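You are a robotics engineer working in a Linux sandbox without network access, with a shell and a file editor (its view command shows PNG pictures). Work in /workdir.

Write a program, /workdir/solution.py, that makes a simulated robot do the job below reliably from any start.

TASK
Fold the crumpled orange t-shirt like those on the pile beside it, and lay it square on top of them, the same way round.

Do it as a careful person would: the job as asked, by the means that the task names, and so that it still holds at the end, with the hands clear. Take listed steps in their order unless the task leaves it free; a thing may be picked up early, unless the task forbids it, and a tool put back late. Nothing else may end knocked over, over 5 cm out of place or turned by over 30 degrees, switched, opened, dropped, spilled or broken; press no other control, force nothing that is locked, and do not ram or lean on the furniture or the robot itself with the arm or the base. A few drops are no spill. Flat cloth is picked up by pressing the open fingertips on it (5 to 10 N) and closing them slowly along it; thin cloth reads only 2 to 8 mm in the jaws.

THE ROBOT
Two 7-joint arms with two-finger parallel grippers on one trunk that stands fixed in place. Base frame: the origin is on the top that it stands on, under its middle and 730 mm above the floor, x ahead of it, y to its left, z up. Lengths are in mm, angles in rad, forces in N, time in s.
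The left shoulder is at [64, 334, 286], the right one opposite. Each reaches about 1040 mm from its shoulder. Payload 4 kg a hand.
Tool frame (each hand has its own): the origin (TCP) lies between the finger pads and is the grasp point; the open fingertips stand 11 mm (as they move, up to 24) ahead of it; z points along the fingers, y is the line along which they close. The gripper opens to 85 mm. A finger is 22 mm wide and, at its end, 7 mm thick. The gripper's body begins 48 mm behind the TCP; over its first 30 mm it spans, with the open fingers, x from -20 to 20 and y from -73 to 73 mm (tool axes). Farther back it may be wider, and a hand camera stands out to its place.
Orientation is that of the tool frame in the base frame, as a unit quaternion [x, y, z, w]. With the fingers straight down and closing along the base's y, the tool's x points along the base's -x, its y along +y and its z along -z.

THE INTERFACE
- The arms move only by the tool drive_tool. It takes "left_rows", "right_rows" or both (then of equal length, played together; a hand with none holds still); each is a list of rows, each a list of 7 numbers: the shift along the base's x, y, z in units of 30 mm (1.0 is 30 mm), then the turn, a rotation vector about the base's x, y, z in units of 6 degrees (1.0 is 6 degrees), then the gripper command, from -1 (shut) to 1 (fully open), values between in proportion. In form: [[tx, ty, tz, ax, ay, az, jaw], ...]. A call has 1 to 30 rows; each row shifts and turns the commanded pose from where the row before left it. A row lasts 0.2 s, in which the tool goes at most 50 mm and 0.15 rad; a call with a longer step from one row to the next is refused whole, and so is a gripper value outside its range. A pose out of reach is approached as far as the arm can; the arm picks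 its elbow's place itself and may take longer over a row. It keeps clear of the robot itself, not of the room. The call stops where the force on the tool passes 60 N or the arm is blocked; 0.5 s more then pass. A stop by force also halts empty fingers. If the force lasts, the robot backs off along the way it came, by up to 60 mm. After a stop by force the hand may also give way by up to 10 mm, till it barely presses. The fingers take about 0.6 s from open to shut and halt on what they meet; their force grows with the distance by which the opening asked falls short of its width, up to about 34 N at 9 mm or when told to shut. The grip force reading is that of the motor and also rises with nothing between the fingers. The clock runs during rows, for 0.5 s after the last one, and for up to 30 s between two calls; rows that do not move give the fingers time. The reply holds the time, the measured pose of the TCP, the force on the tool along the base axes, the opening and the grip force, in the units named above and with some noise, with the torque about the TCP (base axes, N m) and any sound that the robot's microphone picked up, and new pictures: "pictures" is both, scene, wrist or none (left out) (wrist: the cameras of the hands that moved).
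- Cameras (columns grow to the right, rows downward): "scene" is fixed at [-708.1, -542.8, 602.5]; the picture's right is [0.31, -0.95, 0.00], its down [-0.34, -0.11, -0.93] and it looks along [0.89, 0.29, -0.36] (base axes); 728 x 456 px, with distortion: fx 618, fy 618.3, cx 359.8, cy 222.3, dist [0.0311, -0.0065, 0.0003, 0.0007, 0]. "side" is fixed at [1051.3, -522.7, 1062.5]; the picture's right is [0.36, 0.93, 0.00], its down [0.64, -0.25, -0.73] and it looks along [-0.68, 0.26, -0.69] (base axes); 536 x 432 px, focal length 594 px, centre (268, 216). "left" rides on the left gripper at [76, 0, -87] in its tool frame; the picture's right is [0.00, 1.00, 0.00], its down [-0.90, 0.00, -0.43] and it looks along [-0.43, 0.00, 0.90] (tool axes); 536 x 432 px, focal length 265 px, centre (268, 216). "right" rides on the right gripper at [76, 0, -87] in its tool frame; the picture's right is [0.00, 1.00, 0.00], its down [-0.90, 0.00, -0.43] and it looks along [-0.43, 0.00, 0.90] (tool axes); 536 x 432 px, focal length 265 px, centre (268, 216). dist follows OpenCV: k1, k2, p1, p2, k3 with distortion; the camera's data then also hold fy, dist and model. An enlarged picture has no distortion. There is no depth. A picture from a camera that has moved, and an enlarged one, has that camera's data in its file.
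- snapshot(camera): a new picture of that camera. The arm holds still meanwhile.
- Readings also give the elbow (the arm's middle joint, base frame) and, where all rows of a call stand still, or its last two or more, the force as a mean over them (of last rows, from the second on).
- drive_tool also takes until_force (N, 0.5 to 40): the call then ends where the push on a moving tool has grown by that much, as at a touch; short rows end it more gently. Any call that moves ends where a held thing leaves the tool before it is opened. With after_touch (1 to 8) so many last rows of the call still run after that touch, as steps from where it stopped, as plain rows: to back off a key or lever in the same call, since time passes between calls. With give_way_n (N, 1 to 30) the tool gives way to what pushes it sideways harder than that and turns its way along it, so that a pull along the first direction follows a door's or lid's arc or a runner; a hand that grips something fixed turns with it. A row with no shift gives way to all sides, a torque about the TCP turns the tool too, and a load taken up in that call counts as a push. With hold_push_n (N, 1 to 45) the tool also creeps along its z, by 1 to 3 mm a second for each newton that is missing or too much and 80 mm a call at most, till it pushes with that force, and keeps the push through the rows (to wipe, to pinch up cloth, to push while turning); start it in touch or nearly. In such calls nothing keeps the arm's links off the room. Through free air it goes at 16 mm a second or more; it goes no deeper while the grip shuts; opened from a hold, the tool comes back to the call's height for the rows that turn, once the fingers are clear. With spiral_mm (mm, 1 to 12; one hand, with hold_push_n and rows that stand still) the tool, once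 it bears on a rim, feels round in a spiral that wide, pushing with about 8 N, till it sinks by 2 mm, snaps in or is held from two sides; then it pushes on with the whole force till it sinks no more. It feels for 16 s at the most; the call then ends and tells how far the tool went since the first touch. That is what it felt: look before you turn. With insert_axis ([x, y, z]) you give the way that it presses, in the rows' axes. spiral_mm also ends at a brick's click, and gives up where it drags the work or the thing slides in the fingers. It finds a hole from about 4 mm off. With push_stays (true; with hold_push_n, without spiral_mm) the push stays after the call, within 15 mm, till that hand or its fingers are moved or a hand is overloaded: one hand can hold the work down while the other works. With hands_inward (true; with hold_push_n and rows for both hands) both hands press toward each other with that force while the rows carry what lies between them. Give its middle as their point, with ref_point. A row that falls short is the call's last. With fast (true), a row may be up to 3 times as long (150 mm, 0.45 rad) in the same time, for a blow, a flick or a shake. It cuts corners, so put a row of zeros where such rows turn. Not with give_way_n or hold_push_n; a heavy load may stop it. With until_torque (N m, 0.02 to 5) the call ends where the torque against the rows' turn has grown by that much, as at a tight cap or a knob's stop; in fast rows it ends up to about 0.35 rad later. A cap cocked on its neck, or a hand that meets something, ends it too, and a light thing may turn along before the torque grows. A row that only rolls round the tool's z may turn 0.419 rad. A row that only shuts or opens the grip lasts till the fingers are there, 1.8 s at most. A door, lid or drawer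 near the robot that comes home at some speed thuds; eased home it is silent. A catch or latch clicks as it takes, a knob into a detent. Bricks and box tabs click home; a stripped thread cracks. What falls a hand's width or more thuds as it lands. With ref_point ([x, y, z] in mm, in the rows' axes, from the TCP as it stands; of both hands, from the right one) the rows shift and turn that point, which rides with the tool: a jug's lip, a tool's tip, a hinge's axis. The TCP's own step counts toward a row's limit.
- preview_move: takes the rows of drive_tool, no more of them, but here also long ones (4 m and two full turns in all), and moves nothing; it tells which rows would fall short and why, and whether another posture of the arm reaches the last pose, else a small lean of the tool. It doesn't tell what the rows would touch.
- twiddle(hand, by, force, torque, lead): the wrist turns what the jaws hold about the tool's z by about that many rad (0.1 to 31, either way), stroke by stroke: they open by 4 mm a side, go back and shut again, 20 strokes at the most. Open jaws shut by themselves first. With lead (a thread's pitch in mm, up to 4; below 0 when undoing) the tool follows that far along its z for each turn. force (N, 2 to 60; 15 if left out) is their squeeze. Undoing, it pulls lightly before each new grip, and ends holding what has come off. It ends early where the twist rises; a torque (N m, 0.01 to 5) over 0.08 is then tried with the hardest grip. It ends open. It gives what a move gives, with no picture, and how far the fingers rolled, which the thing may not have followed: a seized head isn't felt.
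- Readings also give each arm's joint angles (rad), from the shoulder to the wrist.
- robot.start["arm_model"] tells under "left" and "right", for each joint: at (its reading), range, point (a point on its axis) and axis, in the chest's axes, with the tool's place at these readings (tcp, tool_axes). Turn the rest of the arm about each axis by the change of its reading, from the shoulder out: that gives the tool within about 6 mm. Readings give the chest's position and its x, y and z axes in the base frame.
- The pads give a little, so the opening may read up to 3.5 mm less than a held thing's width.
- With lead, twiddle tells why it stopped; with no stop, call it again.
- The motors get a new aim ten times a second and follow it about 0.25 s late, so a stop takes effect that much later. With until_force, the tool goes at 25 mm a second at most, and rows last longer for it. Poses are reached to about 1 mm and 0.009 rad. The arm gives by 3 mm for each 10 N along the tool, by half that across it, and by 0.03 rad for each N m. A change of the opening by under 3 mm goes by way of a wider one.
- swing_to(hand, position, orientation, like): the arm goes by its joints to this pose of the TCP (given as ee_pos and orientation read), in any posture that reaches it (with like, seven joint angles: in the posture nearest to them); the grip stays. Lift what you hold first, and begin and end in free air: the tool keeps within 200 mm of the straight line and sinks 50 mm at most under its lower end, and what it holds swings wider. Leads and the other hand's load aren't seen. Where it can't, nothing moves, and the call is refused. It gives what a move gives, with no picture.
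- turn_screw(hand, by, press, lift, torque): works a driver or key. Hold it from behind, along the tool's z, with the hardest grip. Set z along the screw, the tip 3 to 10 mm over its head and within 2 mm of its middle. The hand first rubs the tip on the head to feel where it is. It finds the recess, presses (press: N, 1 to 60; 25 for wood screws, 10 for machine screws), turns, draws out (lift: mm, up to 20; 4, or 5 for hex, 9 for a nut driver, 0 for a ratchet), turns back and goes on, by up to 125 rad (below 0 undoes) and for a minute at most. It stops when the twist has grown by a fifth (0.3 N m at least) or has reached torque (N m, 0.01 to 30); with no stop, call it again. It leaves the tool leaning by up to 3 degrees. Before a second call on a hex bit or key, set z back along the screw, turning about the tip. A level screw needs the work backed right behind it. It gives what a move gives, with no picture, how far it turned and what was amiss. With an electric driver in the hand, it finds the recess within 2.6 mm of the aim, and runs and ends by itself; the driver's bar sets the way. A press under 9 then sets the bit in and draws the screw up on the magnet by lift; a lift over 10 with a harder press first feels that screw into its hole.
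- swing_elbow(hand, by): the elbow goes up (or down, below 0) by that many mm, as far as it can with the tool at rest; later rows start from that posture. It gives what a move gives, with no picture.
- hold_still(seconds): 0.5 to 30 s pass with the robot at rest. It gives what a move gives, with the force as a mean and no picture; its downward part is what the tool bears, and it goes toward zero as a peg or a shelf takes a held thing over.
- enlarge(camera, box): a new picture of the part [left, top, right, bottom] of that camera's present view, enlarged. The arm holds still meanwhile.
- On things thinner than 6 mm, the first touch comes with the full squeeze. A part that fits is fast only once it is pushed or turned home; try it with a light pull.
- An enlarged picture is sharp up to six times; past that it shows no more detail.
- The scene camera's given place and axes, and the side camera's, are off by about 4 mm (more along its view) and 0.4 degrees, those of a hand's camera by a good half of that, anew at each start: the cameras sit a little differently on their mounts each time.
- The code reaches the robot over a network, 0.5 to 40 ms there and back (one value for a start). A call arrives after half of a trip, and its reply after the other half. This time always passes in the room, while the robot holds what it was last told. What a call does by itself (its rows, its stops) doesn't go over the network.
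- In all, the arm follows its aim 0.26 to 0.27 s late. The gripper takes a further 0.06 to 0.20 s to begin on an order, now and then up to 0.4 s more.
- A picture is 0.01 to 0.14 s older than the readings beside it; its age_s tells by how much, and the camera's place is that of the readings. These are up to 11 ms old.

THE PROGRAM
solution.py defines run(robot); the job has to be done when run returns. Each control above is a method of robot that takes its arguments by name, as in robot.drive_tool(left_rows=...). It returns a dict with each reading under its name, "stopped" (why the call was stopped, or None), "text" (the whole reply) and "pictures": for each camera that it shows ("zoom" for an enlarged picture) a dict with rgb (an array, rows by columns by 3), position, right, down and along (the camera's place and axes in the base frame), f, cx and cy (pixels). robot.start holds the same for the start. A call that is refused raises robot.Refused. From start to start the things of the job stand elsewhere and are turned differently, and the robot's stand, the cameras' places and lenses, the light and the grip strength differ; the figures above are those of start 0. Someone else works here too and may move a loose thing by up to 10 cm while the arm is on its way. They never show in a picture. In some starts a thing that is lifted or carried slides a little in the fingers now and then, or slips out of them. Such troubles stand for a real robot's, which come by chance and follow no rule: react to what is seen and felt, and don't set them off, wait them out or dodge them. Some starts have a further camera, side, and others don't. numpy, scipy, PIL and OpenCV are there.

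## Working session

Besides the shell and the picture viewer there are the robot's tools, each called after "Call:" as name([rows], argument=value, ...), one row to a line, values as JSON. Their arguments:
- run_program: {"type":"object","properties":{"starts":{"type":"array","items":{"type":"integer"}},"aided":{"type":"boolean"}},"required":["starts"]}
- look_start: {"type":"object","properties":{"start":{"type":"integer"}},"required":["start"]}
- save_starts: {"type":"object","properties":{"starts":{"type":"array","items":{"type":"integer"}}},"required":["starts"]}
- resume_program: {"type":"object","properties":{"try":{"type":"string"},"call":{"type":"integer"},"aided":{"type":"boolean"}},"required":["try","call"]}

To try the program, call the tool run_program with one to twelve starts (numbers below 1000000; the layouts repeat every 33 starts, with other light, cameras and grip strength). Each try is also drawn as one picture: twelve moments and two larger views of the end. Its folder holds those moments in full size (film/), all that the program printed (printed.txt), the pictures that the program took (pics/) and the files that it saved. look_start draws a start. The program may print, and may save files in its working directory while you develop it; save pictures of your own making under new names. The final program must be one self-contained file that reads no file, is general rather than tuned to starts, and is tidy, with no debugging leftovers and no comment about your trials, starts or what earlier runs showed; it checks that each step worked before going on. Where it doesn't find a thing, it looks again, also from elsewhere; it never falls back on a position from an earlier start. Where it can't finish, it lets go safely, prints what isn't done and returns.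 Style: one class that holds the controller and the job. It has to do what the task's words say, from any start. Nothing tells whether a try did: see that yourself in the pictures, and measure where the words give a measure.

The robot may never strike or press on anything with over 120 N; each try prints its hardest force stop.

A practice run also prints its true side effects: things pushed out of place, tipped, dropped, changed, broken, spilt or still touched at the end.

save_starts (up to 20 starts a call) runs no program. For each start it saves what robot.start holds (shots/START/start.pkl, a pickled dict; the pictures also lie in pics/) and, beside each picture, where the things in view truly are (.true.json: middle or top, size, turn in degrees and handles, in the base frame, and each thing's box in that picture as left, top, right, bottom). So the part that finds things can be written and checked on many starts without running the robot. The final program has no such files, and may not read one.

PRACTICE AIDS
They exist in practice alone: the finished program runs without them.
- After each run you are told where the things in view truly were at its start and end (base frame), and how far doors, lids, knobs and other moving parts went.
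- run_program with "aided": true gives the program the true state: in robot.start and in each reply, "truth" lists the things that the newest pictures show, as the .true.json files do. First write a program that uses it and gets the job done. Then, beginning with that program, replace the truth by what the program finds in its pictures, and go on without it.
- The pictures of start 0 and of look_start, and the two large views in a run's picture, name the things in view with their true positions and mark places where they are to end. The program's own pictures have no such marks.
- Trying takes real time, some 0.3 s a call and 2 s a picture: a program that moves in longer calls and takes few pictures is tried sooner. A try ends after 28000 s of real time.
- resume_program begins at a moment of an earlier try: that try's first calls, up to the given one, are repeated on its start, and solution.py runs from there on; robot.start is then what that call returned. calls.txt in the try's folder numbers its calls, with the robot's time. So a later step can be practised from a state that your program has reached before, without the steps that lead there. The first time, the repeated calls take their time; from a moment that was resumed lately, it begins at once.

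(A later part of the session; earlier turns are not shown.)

```bash
cd /workdir; grep -v TRUTH runs/012_start42/log.txt | cut -c1-190 | sed -n '18,200p' | grep -v '^     [lr] ' | head -90; cat runs/012_start42/calls.txt | tail -5
```

```text
#6 [24 t=20.5 cpu 0.0] drive_tool n=3 {'pictures': 'wrist', 'fast': True}
  > find_print (array([399.36, 249.36,  -3.14]), np.float32(0.38170293))
  > crossing [480.09 248.62  57.69]
#7 [28 t=23.0 cpu 0.8] drive_tool n=6 {'pictures': 'wrist', 'fast': True}
pile [401.09 248.58  -3.14] 57.7 {'name': 'folded orange t-shirt', 'centre': [403.0, 247.0, 52.0], 'size': [215.0, 244.0, 21.0], 'yaw': 90.0, 'tilt': 0, 'foot_top_z': [41.0, 62.0]}
plans 1.8 {('left', 'right'): (np.float64(3659.083070137719), array([337. , -79. ,  -2.7])), ('right', 'left'): (np.float64(4646.450733889239), array([314. , -32. ,  -1.7]))} {'right': (np.f
SHOT after start 7
  > find_print (array([ 363.92, -125.01,    0.  ]), 0.0)
  > find_print (array([ 363.92, -125.01,    0.  ]), 0.0)
  > fit_outline (array([361.93, -98.26,   1.57]), np.float64(0.4115441410662973))
STAGE pick_up [0.0]
  > tip_hold (array([485.79, -30.64]), np.float64(0.3762802853568289))
#8 [37 t=29.1 cpu 2.0] drive_tool n=14 {'pictures': 'wrist', 'fast': True}
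SHOT hover pick_up 8
#9 [69 t=32.8 cpu 0.0] drive_tool n=10 {}
STAGE spread ['left']
#10 [128 t=37.4 cpu 0.0] drive_tool n=13 {'fast': True}
#11 [175 t=42.0 cpu 0.0] drive_tool n=20 {'pictures': 'wrist', 'fast': True}
SHOT trail 11
  > find_print (array([238.37, -39.37,   0.  ]), 0.0)
  > tip_hold (array([196.7 , -82.97]), np.float64(-2.5097483219683983))
#12 [194 t=44.0 cpu 0.0] drive_tool n=4 {'pictures': 'wrist', 'fast': True}
SHOT hover spread 12
#13 [238 t=47.8 cpu 0.0] drive_tool n=10 {}
  drape ['right', 'left'] least margin 0.0 at (np.int64(34), np.int64(79)) lean 0.66
#14 [279 t=50.9 cpu 0.0] drive_tool n=11 {'pictures': 'wrist', 'fast': True}
SHOT hang spread 14
#15 [333 t=56.0 cpu 0.0] drive_tool n=17 {}
#16 [340 t=59.0 cpu 0.0] drive_tool n=12 {'pictures': 'wrist', 'fast': True}
SHOT after spread 16
  > find_print (array([444.88, -72.17,  -0.23]), np.float32(0.44974405))
  extents [[-84.0, 60.0], [-139.0, 92.0], [-223.0, 98.0], [-313.0, 93.0], [-369.0, 73.0]] widths [[-132.0, 173.0], [-198.0, 245.0], [-210.0, 234.0], [-138.0, 165.0]] abcdn [[127.0, -51.0], [
  > find_print (array([444.88, -72.17,  -0.23]), np.float32(0.44974405))
  > fit_outline (array([441.75, -67.56,  -0.17]), np.float64(0.8916631208033301))
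STAGE halve [array([441.75, -67.56,  -0.17]), np.True_, 0.0]
#17 [345 t=63.0 cpu 0.4] drive_tool n=11 {'pictures': 'wrist', 'fast': True}
SHOT hover halve 17
#18 [448 t=72.6 cpu 0.0] drive_tool n=10 {}
  drape ['right', 'left'] least margin -16.0 at (np.int64(0), np.int64(70)) lean 0.43
#19 [500 t=76.7 cpu 0.0] drive_tool n=16 {'pictures': 'wrist', 'fast': True}
SHOT hang halve 19
#20 snapshot {'camera': 'scene'}
#21 snapshot {'camera': 'side'}
#22 [573 t=83.5 cpu 0.0] drive_tool n=30 {}
#23 [580 t=87.9 cpu 0.1] drive_tool n=10 {'pictures': 'wrist', 'fast': True}
SHOT after halve 23
#24 snapshot {'camera': 'scene'}
#25 snapshot {'camera': 'side'}
  > find_print (array([319.75, -26.2 ,  -1.65]), np.float32(0.4130459))
  extents [[-135.0, 89.0], [-137.0, 97.0], [-138.0, 102.0], [-137.0, 101.0], [-137.0, 93.0]] widths [[-167.0, 175.0], [-172.0, 163.0], [-159.0, 165.0], [-155.0, 156.0]] abcdn [[-142.0, 87.0]
  > find_print (array([319.75, -26.2 ,  -1.65]), np.float32(0.4130459))
STAGE lay_on_pile [array([319.75, -26.2 ,  -1.65]), 0.0]
#26 [587 t=92.2 cpu 0.4] drive_tool n=8 {'pictures': 'wrist', 'fast': True}
SHOT hover lay_on_pile 26
#27 [768 t=100.8 cpu 0.0] drive_tool n=10 {}
  drape ['left', 'right'] least margin 17.0 at (np.int64(0), np.int64(60)) lean 0.6
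#28 [849 t=106.0 cpu 0.0] drive_tool n=16 {'pictures': 'wrist', 'fast': True}
SHOT hang lay_on_pile 28
#29 snapshot {'camera': 'scene'}
#30 snapshot {'camera': 'side'}
#31 [926 t=112.0 cpu 0.0] drive_tool n=26 {}
#32 [933 t=115.8 cpu 0.1] drive_tool n=12 {'pictures': 'wrist', 'fast': True}
SHOT after lay_on_pile 32
#33 snapshot {'camera': 'scene'}
#34 snapshot {'camera': 'side'}
  > find_print (array([386.21, 253.66,   3.08]), np.float32(0.32662374))
  extents [[0.0, 0.0], [-126.0, 100.0], [-128.0, 116.0], [-137.0, 126.0], [0.0, 0.0]] widths [[-104.0, 127.0], [-103.0, 131.0], [-104.0, 127.0], [-105.0, 116.0]] abcdn [[-24.0, 67.0], [101.0
  END print [ 5. 15.] -0.07 out 28.0 abcdn [[-15.0, 83.0], [110.0, 79.0], [89.0, -68.0], [19.0, 25.0], [19.0, 112.0]]
  > find_print (array([386.21, 253.66,   3.08]), np.float32(0.32662374))
30 106.1 s snapshot
31 112.0 s drive_tool
32 115.8 s drive_tool
33 115.8 s snapshot
34 115.9 s snapshot
```

View /workdir/runs/012_start42/film.png

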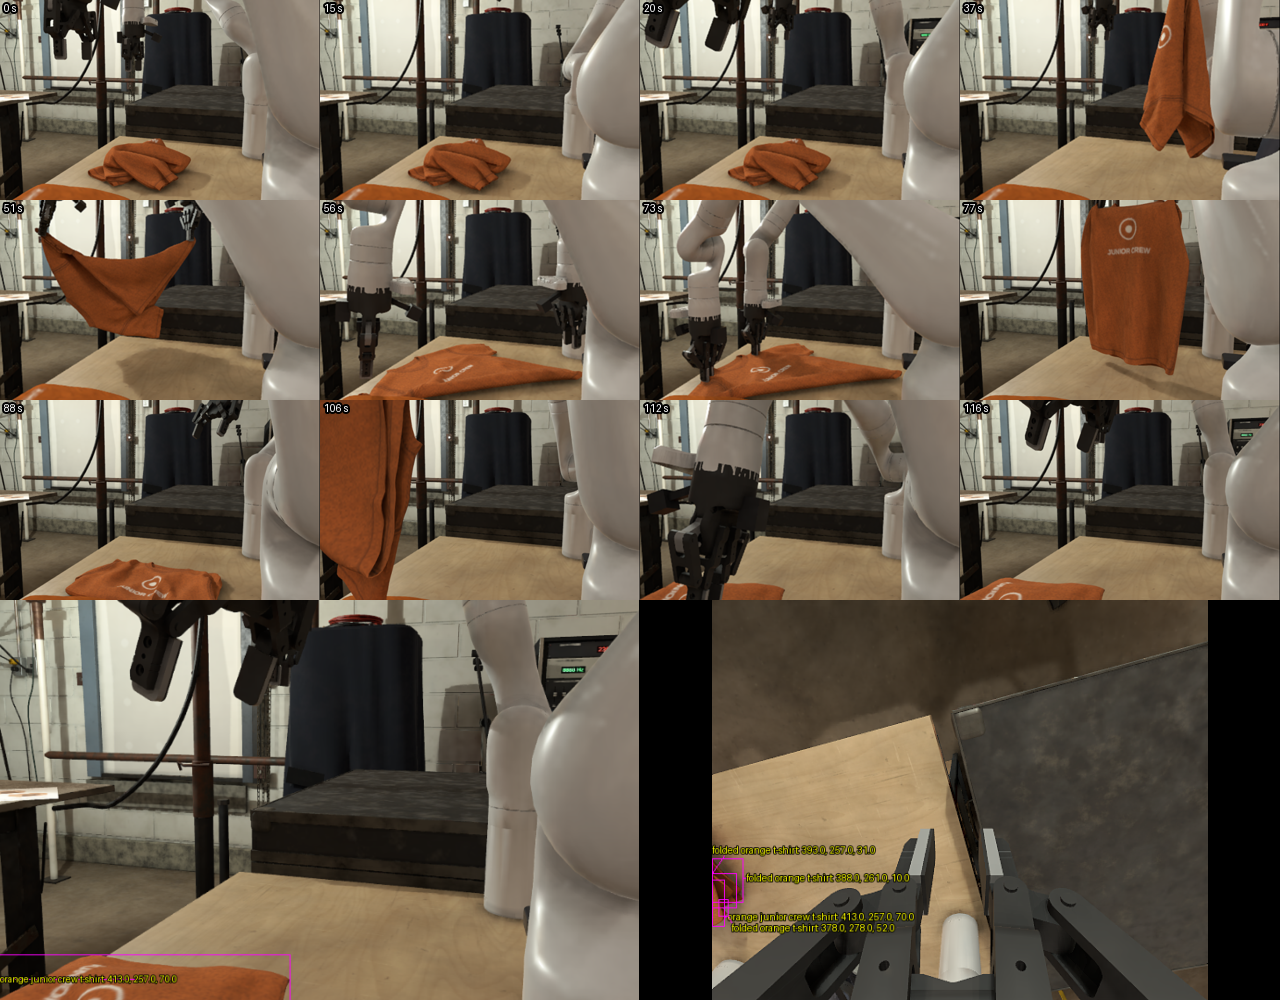

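```bash
cd /workdir; grep -v TRUTH runs/012_start42/log.txt | cut -c1-170 | grep -A2 -E '^#(15|17|18) '; for s in 37 38 43 45 47 49 61 65; do echo $s; grep -E 'plans|drape' runs/012_start$s/log.txt | sed 's/np.float64//g; s/np.int64//g; s/array//g' | cut -c1-330; done
```

```text
#15 [333 t=56.0 cpu 0.0] drive_tool n=17 {}
     l [472. 175. 113.] [-2.48  0.11  0.  ] err [ 0.7  0.7 -1.6] 0.3 F[0.6, 0.4, -0.3] w24.0 g0.0 q[ 0.13  0.53 -0.37  1.9   0.38  0.67  1.76]
     r [  90. -119.  115.] [ 0.66 -0.05 -0.13] err [-0.8 -0.1 -0.1] 0.4 F[-0.5, -0.2, 0.1] w23.9 g0.1 q[ 0.99  0.28 -0.48  2.37  0.15  0.67 -0.93]
--
#17 [345 t=63.0 cpu 0.4] drive_tool n=11 {'pictures': 'wrist', 'fast': True}
     l [532.  28.  90.] [-0.17  0.    0.  ] err [-1.1 -0.6 -1. ] 0.0 F[0.0, 0.2, -1.1] w85.1 g0.2 q[ 0.59  0.8   0.04  1.37 -0.03  0.97 -0.37]
     r [ 496. -188.   91.] [ 2.97  0.   -0.  ] err [0.  1.  0.1] 0.1 F[0.3, 0.7, 0.0] w85.1 g0.0 q[ 0.11  0.64 -0.31  1.76  0.27  0.78  2.42]
--
#18 [448 t=72.6 cpu 0.0] drive_tool n=10 {}
     l [535.  25.  26.] [-0.17  0.   -0.01] err [ 1.1 -3.5  6.1] 0.5 F[-0.9, -1.9, 9.5] w6.5 g4.5 q[ 0.58  0.9   0.03  1.41 -0.04  0.83 -0.36]
     r [ 498. -186.   26.] [2.97 0.01 0.01] err [2.  2.6 6.5] 0.6 F[2.0, 2.7, 11.4] w5.3 g4.1 q[ 0.13  0.76 -0.27  1.81  0.33  0.61  2.37]
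37
plans 2.0 {('left', 'right'): ((2269.0397423999857), ([333. , -79. ,  -2.7])), ('right', 'left'): ((3260.665263273763), ([341.  , -37.  ,  -1.74]))} {'right': ((3483.1297363282947), ([314.  ,  29.  ,  -1.24]), ([ 368.  , -173.  ,   -2.12])), 'left': ((5489.187957957558), ([ 384. , -141. ,    2.4]), ([329.  ,  -9.  ,   1.42]))}
  drape ['left', 'right'] least margin 28.0 at ((31), (70)) lean 0.04
  drape ['left', 'right'] least margin 37.0 at ((35), (70)) lean 0.01
  drape ['right', 'left'] least margin 27.0 at ((41), (70)) lean 0.53
38
plans 2.2 {('left', 'right'): ((2106.1708335044937), ([337.  , -87.  ,  -2.68])), ('right', 'left'): ((3236.456946679776), ([314.  , -48.  ,  -1.58]))} {'right': ((9914.579033868238), ([306.  ,  34.  ,  -1.24]), ([ 345.  , -196.  ,   -2.12])), 'left': ((8440.763560298836), ([407.  , -99.  ,   2.56]), ([287. , -79. ,   1.8]))}
  drape ['right', 'left'] least margin 15.0 at ((31), (54)) lean 0.48
  drape ['left', 'right'] least margin 11.0 at ((24), (5)) lean 0.52
  drape ['right', 'left'] least margin 28.0 at ((0), (43)) lean 0.54
43
plans 1.9 {('left', 'right'): ((4131.107662979112), ([314.  , -79.  ,  -2.54])), ('right', 'left'): ((5190.953241133557), ([345.  , -56.  ,  -1.72]))} {'right': ((5449.329505656965), ([314.  ,  29.  ,  -1.24]), ([ 364.  , -173.  ,   -2.12])), 'left': ((7473.667424793287), ([ 337.  , -192.  ,    2.14]), ([283.  ,  10.  ,   1.34])
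  drape ['left', 'right'] least margin 28.0 at ((31), (70)) lean 0.04
  drape ['left', 'right'] least margin 29.0 at ((35), (70)) lean 0.01
  drape ['left', 'right'] least margin 24.0 at ((0), (61)) lean 0.57
45
plans 1.9 {('left', 'right'): ((7175.971614650281), ([306.  , -75.  ,  -2.52])), ('right', 'left'): ((8297.224404992237), ([329. , -44. ,  -1.6]))} {'right': ((11840.950325338925), ([282.  ,  61.  ,  -1.18]), ([ 357.  , -111.  ,   -2.06])), 'left': ((12221.200394331763), ([143.  , -68.  ,   0.36]), ([407.  , -52.  ,  -0.28]))}
  drape ['left', 'right'] least margin 28.0 at ((31), (70)) lean 0.04
  drape ['left', 'right'] least margin 29.0 at ((35), (70)) lean 0.01
  drape ['right', 'left'] least margin 34.0 at ((29), (71)) lean 0.57
47
plans 1.9 {('left', 'right'): ((3285.0914666882627), ([322.  , -75.  ,  -2.72])), ('right', 'left'): ((4443.1160431664), ([333.  , -44.  ,  -1.56]))} {'right': ((4564.071851855836), ([314.  ,  29.  ,  -1.24]), ([ 364.  , -177.  ,   -2.12])), 'left': ((6280.109492807427), ([ 360.  , -173.  ,    2.26]), ([302.  ,  10.  ,   1.36]))
  drape ['left', 'right'] least margin 28.0 at ((31), (70)) lean 0.04
  drape ['left', 'right'] least margin 36.0 at ((34), (69)) lean 0.0
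  drape ['left', 'right'] least margin 15.0 at ((0), (61)) lean 0.61
49
plans 2.1 {('left', 'right'): ((3368.2275969956218), ([326.  , -75.  ,  -2.72])), ('right', 'left'): ((4484.572447064015), ([337.  , -44.  ,  -1.56]))} {'right': ((4747.85078511025), ([314.  ,  29.  ,  -1.24]), ([ 368.  , -169.  ,   -2.12])), 'left': ((6357.9038732157005), ([ 364. , -165. ,    2.3]), ([309.  ,  10.  ,   1.38]))}
  drape ['left', 'right'] least margin 28.0 at ((31), (70)) lean 0.04
  drape ['left', 'right'] least margin 37.0 at ((34), (69)) lean 0.0
  drape ['left', 'right'] least margin 27.0 at ((0), (61)) lean 0.58
61
plans 2.3 {('left', 'right'): ((1930.9154104509607), ([337. , -83. ,  -2.7])), ('right', 'left'): ((2956.4303215090176), ([314. , -36. ,  -1.7]))} {'right': ((8701.391851395143), ([314.  ,  29.  ,  -1.24]), ([ 349.  , -188.  ,   -2.12])), 'left': ((8495.72055016844), ([415.  , -83.  ,   2.62]), ([279.  , -87.  ,   1.84]))}
  drape ['right', 'left'] least margin 18.0 at ((31), (54)) lean 0.48
  drape ['left', 'right'] least margin 15.0 at ((0), (32)) lean 0.06
  drape ['right', 'left'] least margin 24.0 at ((0), (43)) lean 0.51
65
plans 2.3 {('left', 'right'): ((2141.447256771846), ([333.  , -79.  ,  -2.68])), ('right', 'left'): ((3187.606864887237), ([349.  , -37.  ,  -1.76]))} {'right': ((11170.055045731764), ([314.  ,  29.  ,  -1.24]), ([ 349.  , -188.  ,   -2.12])), 'left': ((8118.086544736358), ([ 396.  , -126.  ,    2.46]), ([368.  ,   2.  ,   1.48]
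  drape ['right', 'left'] least margin -3.0 at ((24), (23)) lean 0.84
  drape ['left', 'right'] least margin 8.0 at ((0), (77)) lean 0.19
  drape ['right', 'left'] least margin 23.0 at ((0), (43)) lean 0.63
```

```bash
cd /workdir; python3 dev/pl.py 4 2 11 0 17 24 27 19 29 3 15 1 23 7
```

```text
4 t 2.6 halvings [2352, 3357] openings {'right': 3495, 'left': 5744}
     trail 445 0(m102@58 l0.0) 0(m118@28 l0.0) 283(m43@0 l0.4)
     diag 698 0(m73@5 l0.0) 119(m32@69 l0.0) 232(m87@14 l0.0)
     half 602 23(m35@43 l0.0) 0(m72@43 l0.0) 0(m40@69 l0.0) 1(m62@20 l0.0)
2 t 2.5 halvings [3237, 4091] openings {'right': 27236, 'left': 10026}
     trail 886 3(m62@1 l0.0) 0(m136@22 l0.0) 741(m41@0 l0.7)
     diag 5903 1071(m13@76 l0.0) 962(m19@35 l0.0) 54(m41@0 l0.2)
     half 1329 42(m36@67 l0.1) 25(m35@16 l0.0) 16(m36@69 l0.0) 23(m45@0 l0.1)
11 t 2.7 halvings [3045, 4269] openings {'right': 4024, 'left': 5147}
     trail 509 0(m79@61 l0.0) 0(m111@31 l0.0) 296(m42@0 l0.4)
     diag 470 0(m76@5 l0.0) 16(m35@63 l0.0) 14(m98@14 l0.0)
     half 473 0(m53@1 l0.0) 6(m54@1 l0.1) 0(m94@5 l0.0) 0(m62@20 l0.0)
0 t 2.5 halvings [7587, 16430] openings {'right': 41752, 'left': 30696}
     trail 1700 403(m31@15 l0.1) 31(m39@32 l0.1) 423(m41@0 l0.5)
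     diag 12566 802(m13@77 l0.0) 10552(m0@51 l0.4) 0(m86@18 l0.0)
     half 5973 1484(m15@38 l0.0) 512(m23@67 l0.2) 0(m63@70 l0.0) 1478(m44@0 l0.1)
17 t 2.5 halvings [3113, 5873] openings {'right': 13144, 'left': 7748}
     trail 1120 7(m39@15 l0.0) 0(m57@30 l0.0) 393(m41@0 l0.5)
     diag 755 108(m30@61 l0.0) 116(m31@51 l0.1) 0(m54@18 l0.0)
     half 961 233(m33@62 l0.2) 47(m36@33 l0.1) 0(m74@54 l0.0) 12(m53@5 l0.0)
24 t 2.5 halvings [15822, 21163] openings {'right': 72514, 'left': 41089}
     trail 1270 384(m54@15 l0.0) 19(m35@30 l0.0) 275(m53@2 l0.4)
     diag 23997 2615(m14@33 l0.4) 15406(m2@17 l0.4) 0(m101@0 l0.0)
     half 13653 2990(m4@38 l0.0) 3038(m6@70 l0.2) 0(m56@70 l0.0) 3494(m51@0 l0.1)
27 t 2.5 halvings [5189, 9762] openings {'right': 19710, 'left': 14624}
     trail 1143 101(m37@15 l0.1) 34(m50@1 l0.1) 438(m41@0 l0.5)
     diag 3719 802(m13@77 l0.0) 1219(m15@51 l0.2) 0(m52@18 l0.0)
     half 3455 733(m20@76 l0.0) 278(m27@67 l0.2) 0(m58@70 l0.0) 678(m32@45 l0.2)
19 t 3.0 halvings [4403, 4959] openings {'right': 5359, 'left': 5928}
     trail 509 0(m58@61 l0.0) 0(m104@31 l0.0) 296(m42@0 l0.4)
     diag 447 0(m70@0 l0.0) 1(m39@51 l0.0) 3(m90@5 l0.0)
     half 560 17(m35@42 l0.0) 0(m115@23 l0.0) 41(m40@0 l0.2) 4(m55@2 l0.1)
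29 t 2.8 halvings [2448, 3018] openings {'right': 3193, 'left': 4080}
     trail 442 0(m71@58 l0.0) 0(m74@28 l0.0) 283(m43@0 l0.4)
     diag 302 6(m37@33 l0.0) 24(m35@63 l0.1) 20(m40@36 l0.1)
     half 469 66(m33@62 l0.0) 0(m72@42 l0.0) 0(m47@0 l0.0) 0(m62@2 l0.0)
3 t 3.0 halvings [7126, 7729] openings {'right': 7944, 'left': 8755}
     trail 554 1(m87@34 l0.0) 0(m92@5 l0.0) 319(m41@0 l0.5)
     diag 263 0(m58@33 l0.0) 41(m38@54 l0.1) 5(m42@0 l0.1)
     half 701 17(m35@42 l0.0) 0(m103@23 l0.0) 109(m41@0 l0.3) 8(m56@2 l0.1)
15 t 2.7 halvings [5572, 6127] openings {'right': 6423, 'left': 7182}
     trail 449 0(m41@0 l0.0) 0(m77@0 l0.0) 283(m43@0 l0.4)
     diag 402 4(m41@0 l0.0) 2(m39@54 l0.0) 0(m95@5 l0.0)
     half 636 0(m52@39 l0.0) 0(m114@19 l0.0) 79(m41@0 l0.2) 10(m54@0 l0.1)
1 t 3.3 halvings [19524, 20057] openings {'right': 20932, 'left': 21009}
     trail 1404 0(m93@71 l0.0) 0(m161@23 l0.0) 704(m41@0 l0.7)
     diag 4 0(m45@1 l0.0) 0(m39@54 l0.0) 0(m94@18 l0.0)
     half 1074 3(m39@18 l0.0) 0(m61@1 l0.0) 81(m41@18 l0.2) 24(m47@18 l0.1)
23 t 3.0 halvings [59848, 60293] openings {'right': 60797, 'left': 61034}
     trail 877 0(m83@53 l0.0) 0(m127@23 l0.0) 441(m41@0 l0.5)
     diag 72 0(m58@23 l0.0) 5(m37@52 l0.0) 31(m57@34 l0.0)
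     half 1151 17(m38@39 l0.1) 0(m61@1 l0.0) 15(m36@69 l0.0) 1(m61@2 l0.0)
7 t 3.5 halvings [3396461, 3396762] openings {'right': 3397491, 'left': 3397394}
     trail 312 0(m39@15 l0.0) 0(m55@15 l0.0) 233(m52@2 l0.4)
     diag 320 9(m36@53 l0.0) 20(m39@67 l0.1) 84(m42@18 l0.2)
     half 1169 6(m39@1 l0.0) 4(m50@14 l0.1) 16(m36@69 l0.0) 0(m64@2 l0.0)
```

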